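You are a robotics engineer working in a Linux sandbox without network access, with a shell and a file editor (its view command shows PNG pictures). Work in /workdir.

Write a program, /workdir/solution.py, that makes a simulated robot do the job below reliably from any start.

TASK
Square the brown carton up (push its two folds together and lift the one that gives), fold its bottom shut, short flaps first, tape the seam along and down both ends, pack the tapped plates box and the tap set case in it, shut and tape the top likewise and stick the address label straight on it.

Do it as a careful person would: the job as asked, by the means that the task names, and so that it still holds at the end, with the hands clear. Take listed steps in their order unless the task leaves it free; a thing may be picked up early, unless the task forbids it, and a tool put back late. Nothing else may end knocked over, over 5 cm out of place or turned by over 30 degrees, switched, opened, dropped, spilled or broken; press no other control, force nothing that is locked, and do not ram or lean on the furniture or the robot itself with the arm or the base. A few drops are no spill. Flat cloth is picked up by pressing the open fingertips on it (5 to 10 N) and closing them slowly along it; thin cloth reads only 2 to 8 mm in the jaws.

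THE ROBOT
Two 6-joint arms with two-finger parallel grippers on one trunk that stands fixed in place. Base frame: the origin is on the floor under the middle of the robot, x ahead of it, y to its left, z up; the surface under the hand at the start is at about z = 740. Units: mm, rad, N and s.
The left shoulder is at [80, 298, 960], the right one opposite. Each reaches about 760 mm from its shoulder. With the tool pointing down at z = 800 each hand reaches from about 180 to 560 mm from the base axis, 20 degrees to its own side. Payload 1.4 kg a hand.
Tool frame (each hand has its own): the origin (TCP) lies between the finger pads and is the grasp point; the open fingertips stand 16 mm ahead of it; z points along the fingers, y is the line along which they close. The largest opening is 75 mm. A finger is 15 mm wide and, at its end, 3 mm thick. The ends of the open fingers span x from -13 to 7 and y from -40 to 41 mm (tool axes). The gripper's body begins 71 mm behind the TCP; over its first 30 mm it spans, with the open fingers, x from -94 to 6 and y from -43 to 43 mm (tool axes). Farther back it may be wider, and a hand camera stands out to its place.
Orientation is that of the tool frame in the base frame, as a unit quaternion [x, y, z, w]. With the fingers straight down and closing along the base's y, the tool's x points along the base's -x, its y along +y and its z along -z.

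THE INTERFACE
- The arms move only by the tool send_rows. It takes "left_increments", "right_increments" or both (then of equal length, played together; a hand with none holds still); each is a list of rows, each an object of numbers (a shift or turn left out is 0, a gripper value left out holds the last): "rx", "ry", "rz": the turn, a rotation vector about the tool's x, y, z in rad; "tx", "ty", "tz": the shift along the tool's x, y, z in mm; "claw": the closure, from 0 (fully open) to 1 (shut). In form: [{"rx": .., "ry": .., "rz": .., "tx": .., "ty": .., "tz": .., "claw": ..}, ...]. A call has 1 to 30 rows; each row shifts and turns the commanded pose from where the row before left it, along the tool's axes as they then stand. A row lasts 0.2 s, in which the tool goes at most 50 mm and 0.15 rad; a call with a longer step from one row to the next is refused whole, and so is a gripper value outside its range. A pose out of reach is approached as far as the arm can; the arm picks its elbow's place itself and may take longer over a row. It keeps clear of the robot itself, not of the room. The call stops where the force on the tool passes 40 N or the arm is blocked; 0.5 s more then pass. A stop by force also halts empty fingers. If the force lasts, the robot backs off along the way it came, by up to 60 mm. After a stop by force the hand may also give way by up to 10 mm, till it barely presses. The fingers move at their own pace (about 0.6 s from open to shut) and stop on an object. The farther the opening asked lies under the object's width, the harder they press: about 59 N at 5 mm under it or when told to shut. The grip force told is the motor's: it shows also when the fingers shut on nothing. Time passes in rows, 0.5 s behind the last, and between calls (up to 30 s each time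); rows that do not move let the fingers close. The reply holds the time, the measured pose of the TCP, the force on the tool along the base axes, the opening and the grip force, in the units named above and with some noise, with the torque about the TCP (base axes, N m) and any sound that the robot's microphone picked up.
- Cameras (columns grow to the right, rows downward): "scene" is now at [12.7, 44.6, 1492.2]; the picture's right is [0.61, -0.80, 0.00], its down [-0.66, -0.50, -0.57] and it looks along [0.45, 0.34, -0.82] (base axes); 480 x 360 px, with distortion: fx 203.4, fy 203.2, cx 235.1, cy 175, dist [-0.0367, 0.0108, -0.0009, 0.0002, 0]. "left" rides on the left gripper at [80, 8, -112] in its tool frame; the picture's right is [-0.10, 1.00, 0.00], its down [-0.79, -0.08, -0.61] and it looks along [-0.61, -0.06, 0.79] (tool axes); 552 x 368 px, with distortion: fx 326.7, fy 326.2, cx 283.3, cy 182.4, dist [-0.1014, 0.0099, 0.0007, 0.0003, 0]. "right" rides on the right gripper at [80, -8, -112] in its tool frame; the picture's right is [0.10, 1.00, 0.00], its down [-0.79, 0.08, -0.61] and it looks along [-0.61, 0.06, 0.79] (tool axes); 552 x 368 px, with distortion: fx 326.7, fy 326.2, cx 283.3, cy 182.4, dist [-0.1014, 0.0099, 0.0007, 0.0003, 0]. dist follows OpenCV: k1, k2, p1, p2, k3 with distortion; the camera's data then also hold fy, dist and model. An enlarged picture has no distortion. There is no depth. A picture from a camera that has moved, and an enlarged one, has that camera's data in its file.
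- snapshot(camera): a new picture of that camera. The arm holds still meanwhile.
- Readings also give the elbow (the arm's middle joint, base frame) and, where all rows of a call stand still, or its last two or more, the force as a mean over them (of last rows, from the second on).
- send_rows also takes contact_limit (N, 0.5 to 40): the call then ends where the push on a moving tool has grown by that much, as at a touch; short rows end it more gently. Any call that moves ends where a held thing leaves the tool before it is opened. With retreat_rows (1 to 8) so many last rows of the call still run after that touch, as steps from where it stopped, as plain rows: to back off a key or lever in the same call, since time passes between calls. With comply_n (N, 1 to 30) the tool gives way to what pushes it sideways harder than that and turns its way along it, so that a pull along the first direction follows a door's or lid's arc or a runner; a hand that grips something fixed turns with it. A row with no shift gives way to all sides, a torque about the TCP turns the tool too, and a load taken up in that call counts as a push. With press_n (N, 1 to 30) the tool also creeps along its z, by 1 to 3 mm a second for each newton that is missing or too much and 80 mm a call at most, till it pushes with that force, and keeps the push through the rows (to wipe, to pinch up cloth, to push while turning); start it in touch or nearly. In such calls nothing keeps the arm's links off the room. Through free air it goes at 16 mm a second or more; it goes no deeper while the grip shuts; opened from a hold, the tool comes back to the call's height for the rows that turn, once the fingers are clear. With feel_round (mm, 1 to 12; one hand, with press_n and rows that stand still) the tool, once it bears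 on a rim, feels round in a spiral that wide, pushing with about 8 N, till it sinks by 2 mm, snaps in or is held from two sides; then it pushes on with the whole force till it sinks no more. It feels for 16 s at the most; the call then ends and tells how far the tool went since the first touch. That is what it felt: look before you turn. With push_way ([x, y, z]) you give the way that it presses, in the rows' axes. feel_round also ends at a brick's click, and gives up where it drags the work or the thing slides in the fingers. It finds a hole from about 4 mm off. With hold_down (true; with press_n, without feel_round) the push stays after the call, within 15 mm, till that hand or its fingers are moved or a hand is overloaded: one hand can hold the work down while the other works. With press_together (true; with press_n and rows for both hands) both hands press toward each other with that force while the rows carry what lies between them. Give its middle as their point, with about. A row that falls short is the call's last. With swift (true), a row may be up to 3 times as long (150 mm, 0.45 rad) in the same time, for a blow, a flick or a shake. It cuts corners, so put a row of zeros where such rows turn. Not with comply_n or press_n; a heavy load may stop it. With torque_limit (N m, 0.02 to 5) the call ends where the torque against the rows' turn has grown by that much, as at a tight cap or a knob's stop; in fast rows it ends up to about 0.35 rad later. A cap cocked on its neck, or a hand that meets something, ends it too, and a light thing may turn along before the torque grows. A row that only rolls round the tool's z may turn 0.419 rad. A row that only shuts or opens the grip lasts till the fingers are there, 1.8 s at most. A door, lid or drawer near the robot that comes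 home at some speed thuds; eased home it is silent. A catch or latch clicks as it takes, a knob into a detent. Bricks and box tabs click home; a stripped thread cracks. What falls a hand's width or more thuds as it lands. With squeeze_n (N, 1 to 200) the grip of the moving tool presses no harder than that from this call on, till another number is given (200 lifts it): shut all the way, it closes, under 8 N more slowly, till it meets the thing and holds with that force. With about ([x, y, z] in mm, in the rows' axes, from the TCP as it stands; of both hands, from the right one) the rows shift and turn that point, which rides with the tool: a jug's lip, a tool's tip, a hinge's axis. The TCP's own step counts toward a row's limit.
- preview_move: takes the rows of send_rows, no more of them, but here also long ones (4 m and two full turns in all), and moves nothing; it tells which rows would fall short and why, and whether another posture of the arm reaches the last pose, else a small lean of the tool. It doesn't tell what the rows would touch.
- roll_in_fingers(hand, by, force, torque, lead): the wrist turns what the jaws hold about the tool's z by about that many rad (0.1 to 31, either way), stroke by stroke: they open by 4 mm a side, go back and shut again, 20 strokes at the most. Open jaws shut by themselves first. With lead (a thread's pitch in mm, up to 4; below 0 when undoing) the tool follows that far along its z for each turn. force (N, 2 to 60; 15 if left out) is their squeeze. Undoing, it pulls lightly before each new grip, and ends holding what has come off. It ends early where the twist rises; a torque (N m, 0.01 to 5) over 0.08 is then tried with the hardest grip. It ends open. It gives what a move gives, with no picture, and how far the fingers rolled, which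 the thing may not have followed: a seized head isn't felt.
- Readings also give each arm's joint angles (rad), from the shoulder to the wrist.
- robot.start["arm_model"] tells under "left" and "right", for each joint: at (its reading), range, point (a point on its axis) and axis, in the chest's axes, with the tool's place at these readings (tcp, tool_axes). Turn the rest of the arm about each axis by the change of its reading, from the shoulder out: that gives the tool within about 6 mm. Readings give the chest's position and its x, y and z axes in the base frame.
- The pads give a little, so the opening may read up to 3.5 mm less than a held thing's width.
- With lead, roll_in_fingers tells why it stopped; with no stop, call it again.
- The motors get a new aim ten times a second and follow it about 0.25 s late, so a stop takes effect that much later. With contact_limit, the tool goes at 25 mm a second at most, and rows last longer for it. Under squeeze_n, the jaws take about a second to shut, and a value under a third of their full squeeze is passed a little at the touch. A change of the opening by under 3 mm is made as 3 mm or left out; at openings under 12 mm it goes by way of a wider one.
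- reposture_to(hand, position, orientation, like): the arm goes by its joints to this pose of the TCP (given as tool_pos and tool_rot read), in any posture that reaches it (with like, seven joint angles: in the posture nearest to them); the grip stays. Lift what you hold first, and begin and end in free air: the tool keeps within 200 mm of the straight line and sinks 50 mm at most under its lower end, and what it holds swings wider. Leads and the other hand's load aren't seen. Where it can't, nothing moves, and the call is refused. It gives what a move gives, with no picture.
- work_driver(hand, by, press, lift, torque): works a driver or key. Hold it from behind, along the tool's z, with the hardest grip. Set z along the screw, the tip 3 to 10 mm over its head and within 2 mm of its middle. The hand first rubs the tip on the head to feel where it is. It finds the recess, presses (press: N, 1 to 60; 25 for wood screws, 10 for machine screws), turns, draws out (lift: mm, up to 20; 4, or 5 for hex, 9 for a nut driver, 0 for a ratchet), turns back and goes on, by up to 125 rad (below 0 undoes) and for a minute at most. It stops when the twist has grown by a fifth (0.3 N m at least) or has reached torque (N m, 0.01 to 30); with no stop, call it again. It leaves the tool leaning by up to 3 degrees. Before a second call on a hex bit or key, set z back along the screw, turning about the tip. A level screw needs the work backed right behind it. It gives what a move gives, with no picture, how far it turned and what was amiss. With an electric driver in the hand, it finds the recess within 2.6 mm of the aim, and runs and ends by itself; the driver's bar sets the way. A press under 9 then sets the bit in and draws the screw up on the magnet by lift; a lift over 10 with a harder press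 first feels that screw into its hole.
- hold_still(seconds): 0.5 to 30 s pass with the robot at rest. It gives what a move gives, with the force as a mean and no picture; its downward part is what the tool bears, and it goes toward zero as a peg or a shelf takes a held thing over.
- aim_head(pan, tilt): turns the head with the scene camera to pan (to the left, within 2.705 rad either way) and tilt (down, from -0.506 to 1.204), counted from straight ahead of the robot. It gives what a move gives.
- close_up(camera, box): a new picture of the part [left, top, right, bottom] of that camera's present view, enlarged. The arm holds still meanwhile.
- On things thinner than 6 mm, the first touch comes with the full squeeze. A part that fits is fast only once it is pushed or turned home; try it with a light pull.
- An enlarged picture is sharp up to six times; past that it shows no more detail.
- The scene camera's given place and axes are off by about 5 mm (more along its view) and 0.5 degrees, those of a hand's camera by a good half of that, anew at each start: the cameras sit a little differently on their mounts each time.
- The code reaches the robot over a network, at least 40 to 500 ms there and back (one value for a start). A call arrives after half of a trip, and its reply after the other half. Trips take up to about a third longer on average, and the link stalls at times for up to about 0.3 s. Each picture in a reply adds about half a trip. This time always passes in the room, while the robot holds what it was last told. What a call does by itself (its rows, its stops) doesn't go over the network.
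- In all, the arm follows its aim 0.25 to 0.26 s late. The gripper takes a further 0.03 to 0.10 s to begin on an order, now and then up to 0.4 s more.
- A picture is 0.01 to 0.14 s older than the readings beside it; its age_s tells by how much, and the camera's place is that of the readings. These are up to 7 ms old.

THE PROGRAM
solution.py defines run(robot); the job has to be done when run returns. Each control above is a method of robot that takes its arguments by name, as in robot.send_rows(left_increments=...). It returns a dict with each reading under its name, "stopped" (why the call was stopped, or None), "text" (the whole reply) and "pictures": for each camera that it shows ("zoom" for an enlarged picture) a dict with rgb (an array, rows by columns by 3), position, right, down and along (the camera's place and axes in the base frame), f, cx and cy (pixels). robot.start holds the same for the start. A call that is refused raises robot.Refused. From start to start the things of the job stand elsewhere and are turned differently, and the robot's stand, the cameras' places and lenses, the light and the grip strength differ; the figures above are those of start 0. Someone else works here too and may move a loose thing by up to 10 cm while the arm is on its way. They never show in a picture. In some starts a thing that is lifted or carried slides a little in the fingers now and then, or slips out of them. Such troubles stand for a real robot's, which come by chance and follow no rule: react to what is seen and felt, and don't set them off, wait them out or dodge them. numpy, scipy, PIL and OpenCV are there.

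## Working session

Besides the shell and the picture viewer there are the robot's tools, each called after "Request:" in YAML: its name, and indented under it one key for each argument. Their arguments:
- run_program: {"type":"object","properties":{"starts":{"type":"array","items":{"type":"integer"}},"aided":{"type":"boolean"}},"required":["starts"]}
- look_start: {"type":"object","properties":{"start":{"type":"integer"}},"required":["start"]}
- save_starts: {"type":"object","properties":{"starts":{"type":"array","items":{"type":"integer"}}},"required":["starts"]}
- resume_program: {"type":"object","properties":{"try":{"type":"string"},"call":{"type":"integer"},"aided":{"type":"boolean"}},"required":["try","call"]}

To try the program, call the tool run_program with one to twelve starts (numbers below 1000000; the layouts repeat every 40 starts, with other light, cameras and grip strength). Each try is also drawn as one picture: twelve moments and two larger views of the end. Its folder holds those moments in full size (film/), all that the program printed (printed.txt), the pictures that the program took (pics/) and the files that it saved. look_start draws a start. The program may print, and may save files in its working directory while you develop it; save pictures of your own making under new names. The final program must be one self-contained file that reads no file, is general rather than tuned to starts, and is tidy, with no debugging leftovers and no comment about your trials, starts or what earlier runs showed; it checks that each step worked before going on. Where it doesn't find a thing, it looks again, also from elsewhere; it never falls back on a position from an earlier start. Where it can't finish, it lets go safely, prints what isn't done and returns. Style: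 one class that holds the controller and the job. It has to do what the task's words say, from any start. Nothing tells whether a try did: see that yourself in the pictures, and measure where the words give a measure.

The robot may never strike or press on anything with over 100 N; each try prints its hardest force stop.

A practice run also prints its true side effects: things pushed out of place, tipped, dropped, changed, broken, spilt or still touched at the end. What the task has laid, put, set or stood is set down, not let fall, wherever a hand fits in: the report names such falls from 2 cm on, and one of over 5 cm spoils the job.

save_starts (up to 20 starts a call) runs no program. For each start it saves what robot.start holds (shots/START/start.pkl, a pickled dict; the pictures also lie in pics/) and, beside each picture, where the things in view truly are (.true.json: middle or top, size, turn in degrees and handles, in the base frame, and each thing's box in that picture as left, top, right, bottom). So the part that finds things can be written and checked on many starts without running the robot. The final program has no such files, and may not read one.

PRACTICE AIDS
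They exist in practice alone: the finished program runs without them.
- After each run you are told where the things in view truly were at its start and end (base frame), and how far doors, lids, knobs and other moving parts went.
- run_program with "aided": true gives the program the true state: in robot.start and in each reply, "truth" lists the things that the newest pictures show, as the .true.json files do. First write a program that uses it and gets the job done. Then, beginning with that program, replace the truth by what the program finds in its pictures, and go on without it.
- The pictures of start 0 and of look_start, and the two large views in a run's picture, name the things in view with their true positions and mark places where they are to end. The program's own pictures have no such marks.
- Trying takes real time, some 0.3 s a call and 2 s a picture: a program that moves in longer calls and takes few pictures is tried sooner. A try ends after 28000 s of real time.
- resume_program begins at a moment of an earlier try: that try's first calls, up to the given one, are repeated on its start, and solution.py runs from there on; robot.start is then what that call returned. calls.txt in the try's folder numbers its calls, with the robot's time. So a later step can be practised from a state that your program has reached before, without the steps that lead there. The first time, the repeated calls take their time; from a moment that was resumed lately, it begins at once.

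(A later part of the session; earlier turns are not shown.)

```bash
cd /workdir && grep -n "def score" -B12 -A10 prog/20_vision.py | cut -c1-150 | head -90
```

```text
97-        step /= 2
98-        states = (states[:, None] + np.array(list(np.ndindex(3, 3, 3))) * step * scale - step * scale).reshape(-1, 3)
99-        states = np.unique(states.round(3), axis=0)
100-
101-
102-def find_bright(picture, box, middle, span):
103-    """Where the outline of a box, given at the origin, is brighter inside than outside; and how well, up to 1."""
104-    B, half = box
105-    image = np.where(picture['hidden'], np.nan, cv2.GaussianBlur(np.log(picture['rgb'].mean(-1) + 15), (0, 0), 0.8))
106-    normals = np.array([AHEAD, LEFT, -AHEAD, -LEFT])[:, None]
107-    pixel = norm(vec(*middle[:2], TABLE) - picture['pose'][:3, 3]) / picture['focus'][0]
108-
109:    def score(states, step):
110-        rim = normals + np.roll(normals, 1, 0) * np.linspace(-0.85, 0.85, 4 if step > 8 else 12)[:, None]
111-        contrast, band = 0, max(0.8 * step, pixel, half.max() / 35)
112-        for level in (UP, -UP)[:1 + int(half[2] > 5)]:
113-            inner, outer = (spread(at(B, (rim + level) * half + normals * side * band), states) for side in (-1, 1))
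114-            seen = level[2] > 0 or ((outer - inner) * (picture['pose'][:3, 3] - inner)).sum(-1) > 0
115-            contrast += seen * (sample(image, project(picture, inner)) - sample(image, project(picture, outer)))
116-        sides = np.nan_to_num(contrast / (abs(contrast) + 0.08), nan=0.2).mean(-1)
117-        return 0.7 * sides.mean(-1) + 0.3 * sides.min(-1)
118-
119-    return search(score, middle, span, 11, norm(half))
--
129-              for B, half in plates]
130-    plate, light = np.argmin(depths, 0), np.log(picture['rgb'][rows, columns].mean(1) + 20)
131-    means = np.bincount(plate, light) / np.maximum(np.bincount(plate), 1)
132-    return 1 - (light - means[plate]).var() / light.var()
133-
134-
135-def find_coloured(picture, mask, solid, middle, span):
136-    """About where a solid, given at the origin, lies within a mask."""
137-    points = balls_of(solid, 25)[:, :3]
138-    points = np.random.default_rng(0).permutation(points)[:120]
139-    image = cv2.GaussianBlur(np.where(picture['hidden'], 0.3, mask), (0, 0), 2)
140-
141:    def score(states, step):
142-        return sample(image, project(picture, spread(points, states)), 0.3).mean(-1)
143-
144-    return search(score, middle, span, 20, norm(points[:, :2]).max())[0]
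145-
146-
147-def fit_outline(picture, mask, solid_of, state, freedom):
148-    """The state near a given one whose solid has the mask's outline; and how well they agree, up to 1."""
149-    pixel = norm(vec(*state[:2], TABLE) - picture['pose'][:3, 3]) / picture['focus'][0]
150-    unseen = np.pad(binary_dilation(picture['hidden'], iterations=2)[2:-2, 2:-2], 2, constant_values=True)
151-    outside = distance_transform_edt(~(mask | unseen))
```

```bash
cd /workdir && ./build final && cp solution.py dev/final_128.py && ls runs | grep -E "start(16[2-9]|17[0-3])$"; grep -c "Dev\|RESUME\|truth" solution.py
```

```text
0
```

Request:
run_program:
  starts: [162,163,164,165,166,167,168,169,170,171,172,173]
  aided: false

```text
start 162: the program ran to its end; ended at 1406 s after 724 calls; force stops 0; side effects: none; picture: runs/128_start162/film.png
truly, at the start (base frame, mm): brown carton middle [378.0, -17.0, 742.0], turned -93.0 degrees; tapped plates box middle [326.0, 169.0, 762.0], turned -92.0 degrees; brown carton inside top [339.0, -15.0, 813.0], turned -93.0 degrees; tap set case middle [424.0, 304.0, 754.0], turned -127.0 degrees; address label middle [584.0, 254.0, 815.0], turned -79.0 degrees; brown carton left bottom flap middle [302.0, 17.0, 748.0], turned to 0.0 degrees (shut 90.0, open 0.0); brown carton front bottom flap middle [297.0, -13.0, 742.0], turned to 0.0 degrees (shut 90.0, open 0.0); brown carton left wall middle [380.0, 13.0, 748.0], turned to 2.0 degrees (shut 90.0, open 0.0); brown carton back bottom flap middle [289.0, -153.0, 751.0], turned to 0.0 degrees (shut 90.0, open 0.0); brown carton back wall middle [371.0, -157.0, 751.0], turned to 178.0 degrees (shut 90.0, open 0.0); brown carton left top flap middle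 [457.0, 9.0, 748.0], turned to 0.0 degrees (shut 90.0, open 0.0); brown carton front top flap middle [459.0, -22.0, 742.0], turned to 0.0 degrees (shut 90.0, open 0.0); brown carton back top flap middle [452.0, -161.0, 751.0], turned to 0.0 degrees (shut 90.0, open 0.0); label feeder middle [610.0, 259.0, 777.0], turned -79.0 degrees; leaflet middle [688.0, -75.0, 873.0], turned -90.0 degrees; knurled thumb nut middle [103.0, 558.0, 773.0], turned 0.0 degrees
truly, at the end (base frame, mm): tapped plates box middle [377.0, -46.0, 769.0], turned -32.0 degrees; address label middle [425.0, -13.0, 835.0], turned -124.0 degrees; thick washer middle [163.0, 501.0, 774.0], turned 0.0 degrees; knurled thumb nut middle [163.0, 558.0, 773.0], turned 0.0 degrees; jig parts board middle [133.0, 615.0, 759.0], turned 0.0 degrees; red tape gun middle [455.0, -381.0, 769.0], turned 12.0 degrees; jig base middle [-67.0, 545.0, 780.0], turned 0.0 degrees
truly, parts that move: brown carton left bottom flap turns from 90 (shut) to 0 (open) degrees: 0 at the start, -0.7 to 100 on the way, 89.7 at the end; brown carton front bottom flap turns from 90 (shut) to 0 (open) degrees: 0 at the start, 0 to 90.4 on the way, 90 at the end; brown carton left wall turns from 90 (shut) to 0 (open) degrees: 2 at the start, 2 to 135 on the way, 87.3 at the end; brown carton back bottom flap turns from 90 (shut) to 0 (open) degrees: 0 at the start, 0 to 90.4 on the way, 90 at the end; brown carton back wall turns from 90 (shut) to 0 (open) degrees: 178 at the start, 45 to 178 on the way, 92.7 at the end; brown carton left top flap turns from 90 (shut) to 0 (open) degrees: 0 at the start, -0.2 to 97 on the way, 90 at the end; brown carton front top flap turns from 90 (shut) to 0 (open) degrees: 0 at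 the start, -1.1 to 90.4 on the way, 90.3 at the end; brown carton back top flap turns from 90 (shut) to 0 (open) degrees: 0 at the start, -2.6 to 90.4 on the way, 90.2 at the end
The carton is packed, taped and labelled.

start 163: the program ran to its end; ended at 1474 s after 696 calls; force stops 0; side effects: none; picture: runs/128_start163/film.png
truly, at the start (base frame, mm): brown carton middle [389.0, -120.0, 742.0], turned -83.0 degrees; tapped plates box middle [368.0, 230.0, 762.0], turned 86.0 degrees; brown carton inside top [349.0, -125.0, 813.0], turned -83.0 degrees; tap set case middle [467.0, 98.0, 754.0], turned -8.0 degrees; address label middle [495.0, 268.0, 815.0], turned -94.0 degrees; brown carton left bottom flap middle [308.0, -100.0, 748.0], turned to 0.0 degrees (shut 90.0, open 0.0); brown carton front bottom flap middle [308.0, -130.0, 742.0], turned to 0.0 degrees (shut 90.0, open 0.0); brown carton left wall middle [385.0, -90.0, 748.0], turned to 2.0 degrees (shut 90.0, open 0.0); brown carton left top flap middle [462.0, -81.0, 748.0], turned to 0.0 degrees (shut 90.0, open 0.0); brown carton back bottom flap middle [325.0, -269.0, 751.0], turned to 0.0 degrees (shut 90.0, open 0.0); brown carton front top flap middle [469.0, -110.0, 742.0], turned to 0.0 degrees (shut 90.0, open 0.0); brown carton back wall middle [406.0, -259.0, 751.0], turned to 178.0 degrees (shut 90.0, open 0.0); brown carton back top flap middle [486.0, -249.0, 751.0], turned to 0.0 degrees (shut 90.0, open 0.0); label feeder middle [521.0, 266.0, 777.0], turned -94.0 degrees; leaflet middle [687.0, -67.0, 873.0], turned -90.0 degrees; red tape gun middle [488.0, -427.0, 769.0], turned 9.0 degrees
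truly, at the end (base frame, mm): brown carton middle [443.0, 26.0, 787.0], turned -35.0 degrees; tapped plates box middle [368.0, -46.0, 769.0], turned 147.0 degrees; address label middle [417.0, -14.0, 836.0], turned -125.0 degrees; knurled thumb nut middle [213.0, 508.0, 773.0], turned 0.0 degrees; thick washer middle [213.0, 451.0, 774.0], turned 0.0 degrees; knurled thumb nut middle [153.0, 508.0, 773.0], turned 0.0 degrees; drill bush middle [213.0, 565.0, 759.0], turned 0.0 degrees; jig parts board middle [183.0, 565.0, 759.0], turned 0.0 degrees; red tape gun middle [495.0, -426.0, 769.0], turned 9.0 degrees; jig base middle [-17.0, 495.0, 780.0], turned 0.0 degrees; bush plate middle [-17.0, 645.0, 761.0], turned 0.0 degrees; plate rest middle [-17.0, 645.0, 748.0], turned 0.0 degrees; label feeder middle [521.0, 266.0, 777.0], turned -94.0 degrees
truly, parts that move: brown carton left bottom flap turns from 90 (shut) to 0 (open) degrees: 0 at the start, -0.8 to 101.4 on the way, 89.7 at the end; brown carton front bottom flap turns from 90 (shut) to 0 (open) degrees: 0 at the start, 0 to 90.4 on the way, 90 at the end; brown carton left wall turns from 90 (shut) to 0 (open) degrees: 2 at the start, 2 to 135 on the way, 87.9 at the end; brown carton left top flap turns from 90 (shut) to 0 (open) degrees: 0 at the start, -0.4 to 98.2 on the way, 90 at the end; brown carton back bottom flap turns from 90 (shut) to 0 (open) degrees: 0 at the start, 0 to 90.4 on the way, 90 at the end; brown carton front top flap turns from 90 (shut) to 0 (open) degrees: 0 at the start, -0.6 to 90.4 on the way, 90.3 at the end; brown carton back wall turns from 90 (shut) to 0 (open) degrees: 178 at the start, 45 to 178 on the way, 92.1 at the end; brown carton back top flap turns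 from 90 (shut) to 0 (open) degrees: 0 at the start, -0.9 to 90.5 on the way, 90.2 at the end
The carton is packed, taped and labelled.

start 164: the program ran to its end; ended at 1275 s after 707 calls; force stops 0; side effects: none; picture: runs/128_start164/film.png
truly, at the start (base frame, mm): brown carton middle [361.0, 48.0, 742.0], turned -57.0 degrees; tapped plates box middle [264.0, 300.0, 762.0], turned 23.0 degrees; brown carton inside top [327.0, 27.0, 813.0], turned -57.0 degrees; tap set case middle [441.0, 233.0, 754.0], turned 19.0 degrees; address label middle [570.0, 259.0, 815.0], turned -96.0 degrees; brown carton left bottom flap middle [279.0, 32.0, 748.0], turned to 0.0 degrees (shut 90.0, open 0.0); brown carton front bottom flap middle [292.0, 5.0, 742.0], turned to 0.0 degrees (shut 90.0, open 0.0); brown carton left wall middle [344.0, 74.0, 748.0], turned to 2.0 degrees (shut 90.0, open 0.0); brown carton back bottom flap middle [367.0, -113.0, 751.0], turned to 0.0 degrees (shut 90.0, open 0.0); brown carton back wall middle [436.0, -70.0, 751.0], turned to 178.0 degrees (shut 90.0, open 0.0); brown carton left top flap middle [410.0, 115.0, 748.0], turned to 0.0 degrees (shut 90.0, open 0.0); brown carton front top flap middle [429.0, 92.0, 742.0], turned to 0.0 degrees (shut 90.0, open 0.0); brown carton back top flap middle [504.0, -26.0, 751.0], turned to 0.0 degrees (shut 90.0, open 0.0); label feeder middle [596.0, 256.0, 777.0], turned -96.0 degrees; red tape gun middle [424.0, -366.0, 769.0], turned 6.0 degrees; leaflet middle [694.0, -58.0, 873.0], turned -91.0 degrees
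truly, at the end (base frame, mm): tapped plates box middle [369.0, -52.0, 769.0], turned -34.0 degrees; address label middle [420.0, -16.0, 835.0], turned -125.0 degrees; thick washer middle [163.0, 501.0, 774.0], turned 0.0 degrees; knurled thumb nut middle [163.0, 558.0, 773.0], turned 0.0 degrees; jig parts board middle [133.0, 615.0, 759.0], turned 0.0 degrees; red tape gun middle [428.0, -362.0, 769.0], turned 6.0 degrees; jig base middle [-67.0, 545.0, 780.0], turned 0.0 degrees
truly, parts that move: brown carton left bottom flap turns from 90 (shut) to 0 (open) degrees: 0 at the start, -1.7 to 100.7 on the way, 89.7 at the end; brown carton front bottom flap turns from 90 (shut) to 0 (open) degrees: 0 at the start, 0 to 90.4 on the way, 90 at the end; brown carton left wall turns from 90 (shut) to 0 (open) degrees: 2 at the start, 2 to 135 on the way, 88.3 at the end; brown carton back bottom flap turns from 90 (shut) to 0 (open) degrees: 0 at the start, 0 to 90.4 on the way, 90 at the end; brown carton back wall turns from 90 (shut) to 0 (open) degrees: 178 at the start, 45 to 178 on the way, 91.7 at the end; brown carton left top flap turns from 90 (shut) to 0 (open) degrees: 0 at the start, -0.4 to 98.7 on the way, 90 at the end; brown carton front top flap turns from 90 (shut) to 0 (open) degrees: 0 at the start, -0.5 to 90.4 on the way, 90.3 at the end; brown carton back top flap turns from 90 (shut) to 0 (open) degrees: 0 at the start, -0.6 to 90.4 on the way, 90.2 at the end
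The carton is packed, taped and labelled.

start 165: the program ran to its end; ended at 1385 s after 739 calls; force stops 0; side effects: none; picture: runs/128_start165/film.png
truly, at the start (base frame, mm): brown carton middle [443.0, -65.0, 742.0], turned -84.0 degrees; tapped plates box middle [319.0, 178.0, 762.0], turned 157.0 degrees; brown carton inside top [404.0, -69.0, 813.0], turned -84.0 degrees; tap set case middle [498.0, 132.0, 754.0], turned 133.0 degrees; address label middle [625.0, 240.0, 815.0], turned -73.0 degrees; brown carton left bottom flap middle [363.0, -44.0, 748.0], turned to 0.0 degrees (shut 90.0, open 0.0); brown carton front bottom flap middle [363.0, -74.0, 742.0], turned to 0.0 degrees (shut 90.0, open 0.0); brown carton left wall middle [440.0, -35.0, 748.0], turned to 2.0 degrees (shut 90.0, open 0.0); brown carton back bottom flap middle [378.0, -213.0, 751.0], turned to 0.0 degrees (shut 90.0, open 0.0); brown carton back wall middle [459.0, -204.0, 751.0], turned to 178.0 degrees (shut 90.0, open 0.0); brown carton left top flap middle [517.0, -26.0, 748.0], turned to 0.0 degrees (shut 90.0, open 0.0); brown carton front top flap middle [524.0, -56.0, 742.0], turned to 0.0 degrees (shut 90.0, open 0.0); brown carton back top flap middle [540.0, -195.0, 751.0], turned to 0.0 degrees (shut 90.0, open 0.0); red tape gun middle [478.0, -390.0, 769.0], turned 6.0 degrees; thick washer middle [213.0, 451.0, 774.0], turned 0.0 degrees; leaflet middle [744.0, -141.0, 873.0], turned -89.0 degrees
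truly, at the end (base frame, mm): tapped plates box middle [370.0, -55.0, 769.0], turned 144.0 degrees; address label middle [420.0, -21.0, 835.0], turned -127.0 degrees; knurled thumb nut middle [213.0, 508.0, 773.0], turned 0.0 degrees; thick washer middle [213.0, 451.0, 774.0], turned 0.0 degrees; knurled thumb nut middle [153.0, 508.0, 773.0], turned 0.0 degrees; drill bush middle [213.0, 565.0, 759.0], turned 0.0 degrees; jig parts board middle [183.0, 565.0, 759.0], turned 0.0 degrees; red tape gun middle [482.0, -389.0, 769.0], turned 6.0 degrees; jig base middle [-17.0, 495.0, 780.0], turned 0.0 degrees; bush plate middle [-17.0, 645.0, 761.0], turned 0.0 degrees; plate rest middle [-17.0, 645.0, 748.0], turned 0.0 degrees
truly, parts that move: brown carton left bottom flap turns from 90 (shut) to 0 (open) degrees: 0 at the start, -2 to 100.5 on the way, 89.7 at the end; brown carton front bottom flap turns from 90 (shut) to 0 (open) degrees: 0 at the start, 0 to 90.4 on the way, 90 at the end; brown carton left wall turns from 90 (shut) to 0 (open) degrees: 2 at the start, 2 to 135 on the way, 87.3 at the end; brown carton back bottom flap turns from 90 (shut) to 0 (open) degrees: 0 at the start, 0 to 90.4 on the way, 90 at the end; brown carton back wall turns from 90 (shut) to 0 (open) degrees: 178 at the start, 45 to 178 on the way, 92.7 at the end; brown carton left top flap turns from 90 (shut) to 0 (open) degrees: 0 at the start, -0.1 to 97.8 on the way, 90 at the end; brown carton front top flap turns from 90 (shut) to 0 (open) degrees: 0 at the start, -1.1 to 90.4 on the way, 90.3 at the end; brown carton back top flap turns from 90 (shut) to 0 (open) degrees: 0 at the start, -2.2 to 90.4 on the way, 90.2 at the end
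The carton is packed, taped and labelled.

start 166: the program ran to its end; ended at 1266 s after 719 calls; force stops 0; side effects: none; picture: runs/128_start166/film.png
truly, at the start (base frame, mm): brown carton middle [438.0, -6.0, 742.0], turned -116.0 degrees; tapped plates box middle [354.0, 160.0, 762.0], turned 7.0 degrees; brown carton inside top [402.0, 11.0, 813.0], turned -116.0 degrees; tap set case middle [444.0, 295.0, 754.0], turned 121.0 degrees; address label middle [560.0, 257.0, 815.0], turned -104.0 degrees; brown carton back bottom flap middle [303.0, -97.0, 751.0], turned to 0.0 degrees (shut 90.0, open 0.0); brown carton front bottom flap middle [364.0, 29.0, 742.0], turned to 0.0 degrees (shut 90.0, open 0.0); brown carton back wall middle [377.0, -132.0, 751.0], turned to 178.0 degrees (shut 90.0, open 0.0); brown carton left bottom flap middle [381.0, 55.0, 748.0], turned to 0.0 degrees (shut 90.0, open 0.0); brown carton left wall middle [451.0, 21.0, 748.0], turned to 2.0 degrees (shut 90.0, open 0.0); brown carton back top flap middle [450.0, -168.0, 751.0], turned to 0.0 degrees (shut 90.0, open 0.0); brown carton front top flap middle [511.0, -42.0, 742.0], turned to 0.0 degrees (shut 90.0, open 0.0); label feeder middle [586.0, 251.0, 777.0], turned -104.0 degrees; brown carton left top flap middle [520.0, -13.0, 748.0], turned to 0.0 degrees (shut 90.0, open 0.0); knurled thumb nut middle [103.0, 558.0, 773.0], turned 0.0 degrees; red tape gun middle [434.0, -356.0, 769.0], turned 8.0 degrees
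truly, at the end (base frame, mm): tapped plates box middle [365.0, -46.0, 769.0], turned -39.0 degrees; address label middle [414.0, -16.0, 835.0], turned -126.0 degrees; thick washer middle [163.0, 501.0, 774.0], turned 0.0 degrees; knurled thumb nut middle [163.0, 558.0, 773.0], turned 0.0 degrees; jig parts board middle [133.0, 615.0, 759.0], turned 0.0 degrees; red tape gun middle [442.0, -353.0, 769.0], turned 8.0 degrees; jig base middle [-67.0, 545.0, 780.0], turned 0.0 degrees
truly, parts that move: brown carton back bottom flap turns from 90 (shut) to 0 (open) degrees: 0 at the start, -0.1 to 90.4 on the way, 90 at the end; brown carton front bottom flap turns from 90 (shut) to 0 (open) degrees: 0 at the start, 0 to 90.4 on the way, 90 at the end; brown carton back wall turns from 90 (shut) to 0 (open) degrees: 178 at the start, 45 to 178 on the way, 92.2 at the end; brown carton left bottom flap turns from 90 (shut) to 0 (open) degrees: 0 at the start, -1.7 to 100.6 on the way, 89.7 at the end; brown carton left wall turns from 90 (shut) to 0 (open) degrees: 2 at the start, 2 to 135 on the way, 87.8 at the end; brown carton back top flap turns from 90 (shut) to 0 (open) degrees: 0 at the start, -1.4 to 90.4 on the way, 90.2 at the end; brown carton front top flap turns from 90 (shut) to 0 (open) degrees: 0 at the start, -0.5 to 90.4 on the way, 90.3 at the end; brown carton left top flap turns from 90 (shut) to 0 (open) degrees: 0 at the start, -0.6 to 97.9 on the way, 90 at the end
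The carton is packed, taped and labelled.

start 167: the program ran to its end; ended at 1403 s after 718 calls; force stops 0; side effects: none; picture: runs/128_start167/film.png
truly, at the start (base frame, mm): brown carton middle [401.0, -75.0, 742.0], turned -66.0 degrees; tapped plates box middle [383.0, 286.0, 762.0], turned -43.0 degrees; brown carton inside top [365.0, -91.0, 813.0], turned -66.0 degrees; tap set case middle [412.0, 140.0, 754.0], turned 93.0 degrees; address label middle [622.0, 166.0, 815.0], turned -92.0 degrees; brown carton left bottom flap middle [318.0, -79.0, 748.0], turned to 0.0 degrees (shut 90.0, open 0.0); brown carton front bottom flap middle [327.0, -108.0, 742.0], turned to 0.0 degrees (shut 90.0, open 0.0); brown carton left wall middle [389.0, -47.0, 748.0], turned to 2.0 degrees (shut 90.0, open 0.0); brown carton back bottom flap middle [384.0, -236.0, 751.0], turned to 0.0 degrees (shut 90.0, open 0.0); brown carton left top flap middle [459.0, -15.0, 748.0], turned to 0.0 degrees (shut 90.0, open 0.0); brown carton front top flap middle [475.0, -41.0, 742.0], turned to 0.0 degrees (shut 90.0, open 0.0); brown carton back wall middle [458.0, -202.0, 751.0], turned to 178.0 degrees (shut 90.0, open 0.0); thick washer middle [213.0, 451.0, 774.0], turned 0.0 degrees; label feeder middle [648.0, 165.0, 777.0], turned -92.0 degrees; brown carton back top flap middle [533.0, -169.0, 751.0], turned to 0.0 degrees (shut 90.0, open 0.0); jig parts board middle [183.0, 565.0, 759.0], turned 0.0 degrees
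truly, at the end (base frame, mm): tapped plates box middle [372.0, -49.0, 769.0], turned -38.0 degrees; address label middle [422.0, -18.0, 835.0], turned -126.0 degrees; knurled thumb nut middle [213.0, 508.0, 773.0], turned 0.0 degrees; thick washer middle [213.0, 451.0, 774.0], turned 0.0 degrees; knurled thumb nut middle [153.0, 508.0, 773.0], turned 0.0 degrees; drill bush middle [213.0, 565.0, 759.0], turned 0.0 degrees; jig parts board middle [183.0, 565.0, 759.0], turned 0.0 degrees; red tape gun middle [492.0, -434.0, 769.0], turned 10.0 degrees; jig base middle [-17.0, 495.0, 780.0], turned 0.0 degrees
truly, parts that move: brown carton left bottom flap turns from 90 (shut) to 0 (open) degrees: 0 at the start, -0.9 to 100.5 on the way, 89.7 at the end; brown carton front bottom flap turns from 90 (shut) to 0 (open) degrees: 0 at the start, 0 to 90.4 on the way, 90 at the end; brown carton left wall turns from 90 (shut) to 0 (open) degrees: 2 at the start, 2 to 135 on the way, 87.9 at the end; brown carton back bottom flap turns from 90 (shut) to 0 (open) degrees: 0 at the start, 0 to 90.4 on the way, 90 at the end; brown carton left top flap turns from 90 (shut) to 0 (open) degrees: 0 at the start, -0.3 to 98 on the way, 90 at the end; brown carton front top flap turns from 90 (shut) to 0 (open) degrees: 0 at the start, -1.3 to 90.4 on the way, 90.3 at the end; brown carton back wall turns from 90 (shut) to 0 (open) degrees: 178 at the start, 45 to 178 on the way, 92.1 at the end; brown carton back top flap turns from 90 (shut) to 0 (open) degrees: 0 at the start, -0.5 to 90.4 on the way, 90.2 at the end
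The carton is packed, taped and labelled.

start 168: the program ran to its end; ended at 1403 s after 707 calls; force stops 0; side effects: none; picture: runs/128_start168/film.png
truly, at the start (base frame, mm): brown carton middle [465.0, -12.0, 742.0], turned -78.0 degrees; tapped plates box middle [410.0, 183.0, 762.0], turned -92.0 degrees; brown carton inside top [426.0, -20.0, 813.0], turned -78.0 degrees; tap set case middle [519.0, 269.0, 754.0], turned 76.0 degrees; address label middle [623.0, 200.0, 815.0], turned -76.0 degrees; brown carton left bottom flap middle [383.0, 1.0, 748.0], turned to 0.0 degrees (shut 90.0, open 0.0); brown carton front bottom flap middle [385.0, -29.0, 742.0], turned to 0.0 degrees (shut 90.0, open 0.0); brown carton back bottom flap middle [414.0, -166.0, 751.0], turned to 0.0 degrees (shut 90.0, open 0.0); brown carton left wall middle [459.0, 17.0, 748.0], turned to 2.0 degrees (shut 90.0, open 0.0); brown carton back wall middle [494.0, -149.0, 751.0], turned to 178.0 degrees (shut 90.0, open 0.0); brown carton left top flap middle [534.0, 33.0, 748.0], turned to 0.0 degrees (shut 90.0, open 0.0); thick washer middle [213.0, 451.0, 774.0], turned 0.0 degrees; brown carton front top flap middle [544.0, 5.0, 742.0], turned to 0.0 degrees (shut 90.0, open 0.0); brown carton back top flap middle [573.0, -132.0, 751.0], turned to 0.0 degrees (shut 90.0, open 0.0); label feeder middle [648.0, 206.0, 777.0], turned -76.0 degrees
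truly, at the end (base frame, mm): tapped plates box middle [378.0, -48.0, 769.0], turned -37.0 degrees; address label middle [427.0, -16.0, 835.0], turned -125.0 degrees; knurled thumb nut middle [213.0, 508.0, 773.0], turned 0.0 degrees; thick washer middle [213.0, 451.0, 774.0], turned 0.0 degrees; knurled thumb nut middle [153.0, 508.0, 773.0], turned 0.0 degrees; drill bush middle [213.0, 565.0, 759.0], turned 0.0 degrees; jig parts board middle [183.0, 565.0, 759.0], turned 0.0 degrees; red tape gun middle [487.0, -409.0, 769.0], turned 7.0 degrees; jig base middle [-17.0, 495.0, 780.0], turned 0.0 degrees; bush plate middle [-17.0, 645.0, 761.0], turned 0.0 degrees; plate rest middle [-17.0, 645.0, 748.0], turned 0.0 degrees
truly, parts that move: brown carton left bottom flap turns from 90 (shut) to 0 (open) degrees: 0 at the start, -1.7 to 101 on the way, 89.7 at the end; brown carton front bottom flap turns from 90 (shut) to 0 (open) degrees: 0 at the start, 0 to 90.4 on the way, 90 at the end; brown carton back bottom flap turns from 90 (shut) to 0 (open) degrees: 0 at the start, -0.2 to 90.4 on the way, 90 at the end; brown carton left wall turns from 90 (shut) to 0 (open) degrees: 2 at the start, 2 to 135 on the way, 87.3 at the end; brown carton back wall turns from 90 (shut) to 0 (open) degrees: 178 at the start, 45 to 178 on the way, 92.7 at the end; brown carton left top flap turns from 90 (shut) to 0 (open) degrees: 0 at the start, -0.1 to 98 on the way, 90 at the end; brown carton front top flap turns from 90 (shut) to 0 (open) degrees: 0 at the start, -0.7 to 90.4 on the way, 90.3 at the end; brown carton back top flap turns from 90 (shut) to 0 (open) degrees: 0 at the start, -0.4 to 90.4 on the way, 90.2 at the end
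The carton is packed, taped and labelled.

start 169: the program ran to its end; ended at 1329 s after 707 calls; force stops 0; side effects: none; picture: runs/128_start169/film.png
truly, at the start (base frame, mm): brown carton middle [415.0, -1.0, 742.0], turned -78.0 degrees; tapped plates box middle [341.0, 169.0, 762.0], turned -154.0 degrees; brown carton inside top [376.0, -9.0, 813.0], turned -78.0 degrees; tap set case middle [483.0, 289.0, 754.0], turned 62.0 degrees; address label middle [600.0, 253.0, 815.0], turned -74.0 degrees; brown carton front bottom flap middle [335.0, -18.0, 742.0], turned to 0.0 degrees (shut 90.0, open 0.0); brown carton left bottom flap middle [333.0, 12.0, 748.0], turned to 0.0 degrees (shut 90.0, open 0.0); brown carton back bottom flap middle [365.0, -155.0, 751.0], turned to 0.0 degrees (shut 90.0, open 0.0); brown carton left wall middle [408.0, 29.0, 748.0], turned to 2.0 degrees (shut 90.0, open 0.0); brown carton back wall middle [445.0, -138.0, 751.0], turned to 178.0 degrees (shut 90.0, open 0.0); brown carton left top flap middle [484.0, 45.0, 748.0], turned to 0.0 degrees (shut 90.0, open 0.0); brown carton front top flap middle [494.0, 16.0, 742.0], turned to 0.0 degrees (shut 90.0, open 0.0); brown carton back top flap middle [524.0, -120.0, 751.0], turned to 0.0 degrees (shut 90.0, open 0.0); label feeder middle [625.0, 261.0, 777.0], turned -74.0 degrees; leaflet middle [685.0, -57.0, 873.0], turned -92.0 degrees; red tape gun middle [441.0, -381.0, 769.0], turned 8.0 degrees
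truly, at the end (base frame, mm): tapped plates box middle [360.0, -49.0, 769.0], turned 140.0 degrees; address label middle [410.0, -18.0, 835.0], turned -127.0 degrees; thick washer middle [163.0, 501.0, 774.0], turned 0.0 degrees; knurled thumb nut middle [163.0, 558.0, 773.0], turned 0.0 degrees; drill bush middle [163.0, 615.0, 759.0], turned 0.0 degrees; jig parts board middle [133.0, 615.0, 759.0], turned 0.0 degrees; red tape gun middle [445.0, -378.0, 769.0], turned 8.0 degrees; jig base middle [-67.0, 545.0, 780.0], turned 0.0 degrees
truly, parts that move: brown carton front bottom flap turns from 90 (shut) to 0 (open) degrees: 0 at the start, 0 to 90.4 on the way, 90 at the end; brown carton left bottom flap turns from 90 (shut) to 0 (open) degrees: 0 at the start, -2 to 100.3 on the way, 89.7 at the end; brown carton back bottom flap turns from 90 (shut) to 0 (open) degrees: 0 at the start, -0.4 to 90.4 on the way, 90 at the end; brown carton left wall turns from 90 (shut) to 0 (open) degrees: 2 at the start, 2 to 135 on the way, 87.4 at the end; brown carton back wall turns from 90 (shut) to 0 (open) degrees: 178 at the start, 45 to 178 on the way, 92.6 at the end; brown carton left top flap turns from 90 (shut) to 0 (open) degrees: 0 at the start, -0.2 to 98 on the way, 90 at the end; brown carton front top flap turns from 90 (shut) to 0 (open) degrees: 0 at the start, -0.6 to 90.4 on the way, 90.3 at the end; brown carton back top flap turns from 90 (shut) to 0 (open) degrees: 0 at the start, -1.1 to 90.4 on the way, 90.2 at the end
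The carton is packed, taped and labelled.

start 170: the program ran to its end; ended at 1329 s after 717 calls; force stops 0; side effects: none; picture: runs/128_start170/film.png
truly, at the start (base frame, mm): tapped plates box middle [397.0, 123.0, 762.0], turned -177.0 degrees; brown carton inside top [422.0, -60.0, 813.0], turned -90.0 degrees; tap set case middle [545.0, 78.0, 754.0], turned 6.0 degrees; address label middle [622.0, 190.0, 815.0], turned -90.0 degrees; knurled thumb nut middle [213.0, 508.0, 773.0], turned 0.0 degrees; thick washer middle [213.0, 451.0, 774.0], turned 0.0 degrees; jig parts board middle [183.0, 565.0, 759.0], turned 0.0 degrees; brown carton front bottom flap middle [381.0, -60.0, 742.0], turned to 0.0 degrees (shut 90.0, open 0.0); brown carton left bottom flap middle [385.0, -30.0, 748.0], turned to 0.0 degrees (shut 90.0, open 0.0); brown carton back bottom flap middle [381.0, -200.0, 751.0], turned to 0.0 degrees (shut 90.0, open 0.0); brown carton left wall middle [462.0, -30.0, 748.0], turned to 2.0 degrees (shut 90.0, open 0.0); brown carton back wall middle [462.0, -200.0, 751.0], turned to 178.0 degrees (shut 90.0, open 0.0); brown carton left top flap middle [539.0, -30.0, 748.0], turned to 0.0 degrees (shut 90.0, open 0.0); brown carton front top flap middle [543.0, -60.0, 742.0], turned to 0.0 degrees (shut 90.0, open 0.0); jig base middle [-17.0, 495.0, 780.0], turned 0.0 degrees; brown carton back top flap middle [543.0, -200.0, 751.0], turned to 0.0 degrees (shut 90.0, open 0.0)
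truly, at the end (base frame, mm): tapped plates box middle [367.0, -52.0, 769.0], turned 142.0 degrees; address label middle [418.0, -22.0, 835.0], turned -126.0 degrees; knurled thumb nut middle [213.0, 508.0, 773.0], turned 0.0 degrees; thick washer middle [213.0, 451.0, 774.0], turned 0.0 degrees; knurled thumb nut middle [153.0, 508.0, 773.0], turned 0.0 degrees; drill bush middle [213.0, 565.0, 759.0], turned 0.0 degrees; jig parts board middle [183.0, 565.0, 759.0], turned 0.0 degrees; red tape gun middle [505.0, -423.0, 769.0], turned 10.0 degrees; jig base middle [-17.0, 495.0, 780.0], turned 0.0 degrees; bush plate middle [-17.0, 645.0, 761.0], turned 0.0 degrees; plate rest middle [-17.0, 645.0, 748.0], turned 0.0 degrees
truly, parts that move: brown carton front bottom flap turns from 90 (shut) to 0 (open) degrees: 0 at the start, 0 to 90.4 on the way, 90 at the end; brown carton left bottom flap turns from 90 (shut) to 0 (open) degrees: 0 at the start, -2 to 101.2 on the way, 89.7 at the end; brown carton back bottom flap turns from 90 (shut) to 0 (open) degrees: 0 at the start, 0 to 90.4 on the way, 90 at the end; brown carton left wall turns from 90 (shut) to 0 (open) degrees: 2 at the start, 2 to 135 on the way, 88.9 at the end; brown carton back wall turns from 90 (shut) to 0 (open) degrees: 178 at the start, 45 to 178 on the way, 91.1 at the end; brown carton left top flap turns from 90 (shut) to 0 (open) degrees: 0 at the start, -0.5 to 97.8 on the way, 90 at the end; brown carton front top flap turns from 90 (shut) to 0 (open) degrees: 0 at the start, -1 to 90.4 on the way, 90.3 at the end; brown carton back top flap turns from 90 (shut) to 0 (open) degrees: 0 at the start, -0.8 to 90.4 on the way, 90.2 at the end
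The carton is packed, taped and labelled.

start 171: the program ran to its end; ended at 1336 s after 732 calls; force stops 0; side effects: none; picture: runs/128_start171/film.png
truly, at the start (base frame, mm): brown carton middle [349.0, -44.0, 742.0], turned -65.0 degrees; tapped plates box middle [333.0, 181.0, 762.0], turned -59.0 degrees; brown carton inside top [314.0, -61.0, 813.0], turned -65.0 degrees; tap set case middle [497.0, 253.0, 754.0], turned 60.0 degrees; address label middle [610.0, 260.0, 815.0], turned -83.0 degrees; brown carton left bottom flap middle [267.0, -50.0, 748.0], turned to 0.0 degrees (shut 90.0, open 0.0); brown carton front bottom flap middle [276.0, -79.0, 742.0], turned to 0.0 degrees (shut 90.0, open 0.0); brown carton left wall middle [337.0, -17.0, 748.0], turned to 2.0 degrees (shut 90.0, open 0.0); brown carton back bottom flap middle [336.0, -206.0, 751.0], turned to 0.0 degrees (shut 90.0, open 0.0); brown carton left top flap middle [407.0, 16.0, 748.0], turned to 0.0 degrees (shut 90.0, open 0.0); brown carton back wall middle [409.0, -171.0, 751.0], turned to 178.0 degrees (shut 90.0, open 0.0); brown carton front top flap middle [423.0, -9.0, 742.0], turned to 0.0 degrees (shut 90.0, open 0.0); brown carton back top flap middle [483.0, -136.0, 751.0], turned to 0.0 degrees (shut 90.0, open 0.0); label feeder middle [636.0, 263.0, 777.0], turned -83.0 degrees; thick washer middle [103.0, 501.0, 774.0], turned 0.0 degrees; knurled thumb nut middle [103.0, 558.0, 773.0], turned 0.0 degrees
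truly, at the end (base frame, mm): tapped plates box middle [359.0, -53.0, 769.0], turned -38.0 degrees; address label middle [409.0, -21.0, 835.0], turned -126.0 degrees; thick washer middle [163.0, 501.0, 774.0], turned 0.0 degrees; knurled thumb nut middle [163.0, 558.0, 773.0], turned 0.0 degrees; jig parts board middle [133.0, 615.0, 759.0], turned 0.0 degrees; red tape gun middle [449.0, -383.0, 769.0], turned 9.0 degrees; jig base middle [-67.0, 545.0, 780.0], turned 0.0 degrees
truly, parts that move: brown carton left bottom flap turns from 90 (shut) to 0 (open) degrees: 0 at the start, -1.8 to 100.4 on the way, 89.7 at the end; brown carton front bottom flap turns from 90 (shut) to 0 (open) degrees: 0 at the start, 0 to 90.4 on the way, 90 at the end; brown carton left wall turns from 90 (shut) to 0 (open) degrees: 2 at the start, 2 to 135 on the way, 87.3 at the end; brown carton back bottom flap turns from 90 (shut) to 0 (open) degrees: 0 at the start, -0.4 to 90.4 on the way, 90 at the end; brown carton left top flap turns from 90 (shut) to 0 (open) degrees: 0 at the start, -0.7 to 97.9 on the way, 90 at the end; brown carton back wall turns from 90 (shut) to 0 (open) degrees: 178 at the start, 45 to 178 on the way, 92.7 at the end; brown carton front top flap turns from 90 (shut) to 0 (open) degrees: 0 at the start, -1.2 to 90.4 on the way, 90.3 at the end; brown carton back top flap turns from 90 (shut) to 0 (open) degrees: 0 at the start, -3.2 to 90.4 on the way, 90.2 at the end
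The carton is packed, taped and labelled.

start 172: the program ran to its end; ended at 1269 s after 712 calls; force stops 0; side effects: none; picture: runs/128_start172/film.png
truly, at the start (base frame, mm): brown carton middle [456.0, -53.0, 742.0], turned -97.0 degrees; tapped plates box middle [302.0, 198.0, 762.0], turned 4.0 degrees; brown carton inside top [416.0, -48.0, 813.0], turned -97.0 degrees; tap set case middle [518.0, 185.0, 754.0], turned -92.0 degrees; address label middle [650.0, 175.0, 815.0], turned -86.0 degrees; brown carton back bottom flap middle [358.0, -182.0, 751.0], turned to 0.0 degrees (shut 90.0, open 0.0); brown carton front bottom flap middle [375.0, -43.0, 742.0], turned to 0.0 degrees (shut 90.0, open 0.0); brown carton left bottom flap middle [382.0, -14.0, 748.0], turned to 0.0 degrees (shut 90.0, open 0.0); brown carton back wall middle [439.0, -192.0, 751.0], turned to 178.0 degrees (shut 90.0, open 0.0); brown carton left wall middle [459.0, -23.0, 748.0], turned to 2.0 degrees (shut 90.0, open 0.0); brown carton back top flap middle [520.0, -202.0, 751.0], turned to 0.0 degrees (shut 90.0, open 0.0); brown carton front top flap middle [536.0, -63.0, 742.0], turned to 0.0 degrees (shut 90.0, open 0.0); brown carton left top flap middle [536.0, -32.0, 748.0], turned to 0.0 degrees (shut 90.0, open 0.0); red tape gun middle [490.0, -380.0, 769.0], turned 0.0 degrees; label feeder middle [676.0, 176.0, 777.0], turned -86.0 degrees; jig parts board middle [183.0, 565.0, 759.0], turned 0.0 degrees
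truly, at the end (base frame, mm): tapped plates box middle [376.0, -52.0, 769.0], turned -38.0 degrees; address label middle [420.0, -14.0, 835.0], turned -126.0 degrees; knurled thumb nut middle [213.0, 508.0, 773.0], turned 0.0 degrees; thick washer middle [213.0, 451.0, 774.0], turned 0.0 degrees; drill bush middle [213.0, 565.0, 759.0], turned 0.0 degrees; jig parts board middle [183.0, 565.0, 759.0], turned 0.0 degrees; red tape gun middle [493.0, -378.0, 769.0], turned 2.0 degrees; jig base middle [-17.0, 495.0, 780.0], turned 0.0 degrees; bush plate middle [-17.0, 645.0, 761.0], turned 0.0 degrees; plate rest middle [-17.0, 645.0, 748.0], turned 0.0 degrees
truly, parts that move: brown carton back bottom flap turns from 90 (shut) to 0 (open) degrees: 0 at the start, 0 to 90.4 on the way, 90 at the end; brown carton front bottom flap turns from 90 (shut) to 0 (open) degrees: 0 at the start, 0 to 90.4 on the way, 90 at the end; brown carton left bottom flap turns from 90 (shut) to 0 (open) degrees: 0 at the start, -1.1 to 100.3 on the way, 89.7 at the end; brown carton back wall turns from 90 (shut) to 0 (open) degrees: 178 at the start, 45 to 178 on the way, 92.4 at the end; brown carton left wall turns from 90 (shut) to 0 (open) degrees: 2 at the start, 2 to 135 on the way, 87.6 at the end; brown carton back top flap turns from 90 (shut) to 0 (open) degrees: 0 at the start, -1.1 to 90.4 on the way, 90.2 at the end; brown carton front top flap turns from 90 (shut) to 0 (open) degrees: 0 at the start, -1.7 to 90.4 on the way, 90.3 at the end; brown carton left top flap turns from 90 (shut) to 0 (open) degrees: 0 at the start, 0 to 98.1 on the way, 90 at the end
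The carton is packed, taped and labelled.

start 173: the program ran to its end; ended at 1586 s after 831 calls; force stops 0; side effects: none; picture: runs/128_start173/film.png
truly, at the start (base frame, mm): brown carton middle [425.0, -72.0, 742.0], turned -85.0 degrees; tapped plates box middle [343.0, 181.0, 762.0], turned 148.0 degrees; brown carton inside top [385.0, -76.0, 813.0], turned -85.0 degrees; tap set case middle [448.0, 189.0, 754.0], turned -93.0 degrees; address label middle [546.0, 237.0, 815.0], turned -91.0 degrees; brown carton left bottom flap middle [345.0, -49.0, 748.0], turned to 0.0 degrees (shut 90.0, open 0.0); brown carton front bottom flap middle [344.0, -80.0, 742.0], turned to 0.0 degrees (shut 90.0, open 0.0); brown carton left wall middle [422.0, -42.0, 748.0], turned to 2.0 degrees (shut 90.0, open 0.0); brown carton back bottom flap middle [356.0, -219.0, 751.0], turned to 0.0 degrees (shut 90.0, open 0.0); brown carton back wall middle [437.0, -212.0, 751.0], turned to 178.0 degrees (shut 90.0, open 0.0); brown carton left top flap middle [499.0, -35.0, 748.0], turned to 0.0 degrees (shut 90.0, open 0.0); brown carton front top flap middle [506.0, -65.0, 742.0], turned to 0.0 degrees (shut 90.0, open 0.0); brown carton back top flap middle [518.0, -204.0, 751.0], turned to 0.0 degrees (shut 90.0, open 0.0); label feeder middle [572.0, 237.0, 777.0], turned -91.0 degrees; leaflet middle [707.0, -104.0, 873.0], turned -89.0 degrees; red tape gun middle [481.0, -420.0, 769.0], turned 17.0 degrees
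truly, at the end (base frame, mm): tapped plates box middle [380.0, -52.0, 769.0], turned 148.0 degrees; address label middle [427.0, -17.0, 835.0], turned -123.0 degrees; knurled thumb nut middle [213.0, 508.0, 773.0], turned 0.0 degrees; thick washer middle [213.0, 451.0, 774.0], turned 0.0 degrees; knurled thumb nut middle [153.0, 508.0, 773.0], turned 0.0 degrees; drill bush middle [213.0, 565.0, 759.0], turned 0.0 degrees; jig parts board middle [183.0, 565.0, 759.0], turned 0.0 degrees; red tape gun middle [488.0, -416.0, 769.0], turned 17.0 degrees; jig base middle [-17.0, 495.0, 780.0], turned 0.0 degrees; bush plate middle [-17.0, 645.0, 761.0], turned 0.0 degrees; plate rest middle [-17.0, 645.0, 748.0], turned 0.0 degrees; label feeder middle [571.0, 237.0, 777.0], turned -91.0 degrees
truly, parts that move: brown carton left bottom flap turns from 90 (shut) to 0 (open) degrees: 0 at the start, -1.6 to 100.1 on the way, 89.7 at the end; brown carton front bottom flap turns from 90 (shut) to 0 (open) degrees: 0 at the start, 0 to 90.4 on the way, 90 at the end; brown carton left wall turns from 90 (shut) to 0 (open) degrees: 2 at the start, 2 to 135 on the way, 88.4 at the end; brown carton back bottom flap turns from 90 (shut) to 0 (open) degrees: 0 at the start, 0 to 90.4 on the way, 90 at the end; brown carton back wall turns from 90 (shut) to 0 (open) degrees: 178 at the start, 45 to 178 on the way, 91.6 at the end; brown carton left top flap turns from 90 (shut) to 0 (open) degrees: 0 at the start, -0.2 to 99 on the way, 90 at the end; brown carton front top flap turns from 90 (shut) to 0 (open) degrees: 0 at the start, -0.3 to 90.4 on the way, 90.3 at the end; brown carton back top flap turns from 90 (shut) to 0 (open) degrees: 0 at the start, -3.9 to 90.4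 on the way, 90.2 at the end
Trouble: stopped in row 18 (right hand): the held thing left the tool; the commanded pose is now the measured one
Trouble: stopped in row 3 (left hand): the held thing left the tool; the commanded pose is now the measured one
The carton is packed, taped and labelled.
```

```bash
cd /workdir && python3 tools/proof.py 128 162 163 164 165 166 167 && cp view/a.png view/proof128a.png && python3 tools/proof.py 128 168 169 170 171 172 173 && cp view/a.png view/proof128b.png && cmp solution.py dev/final_128.py && echo same; grep -n -i "held thing\|stopped" runs/128_start173/calls.txt | cut -c1-200 | head
```

```text
same
```

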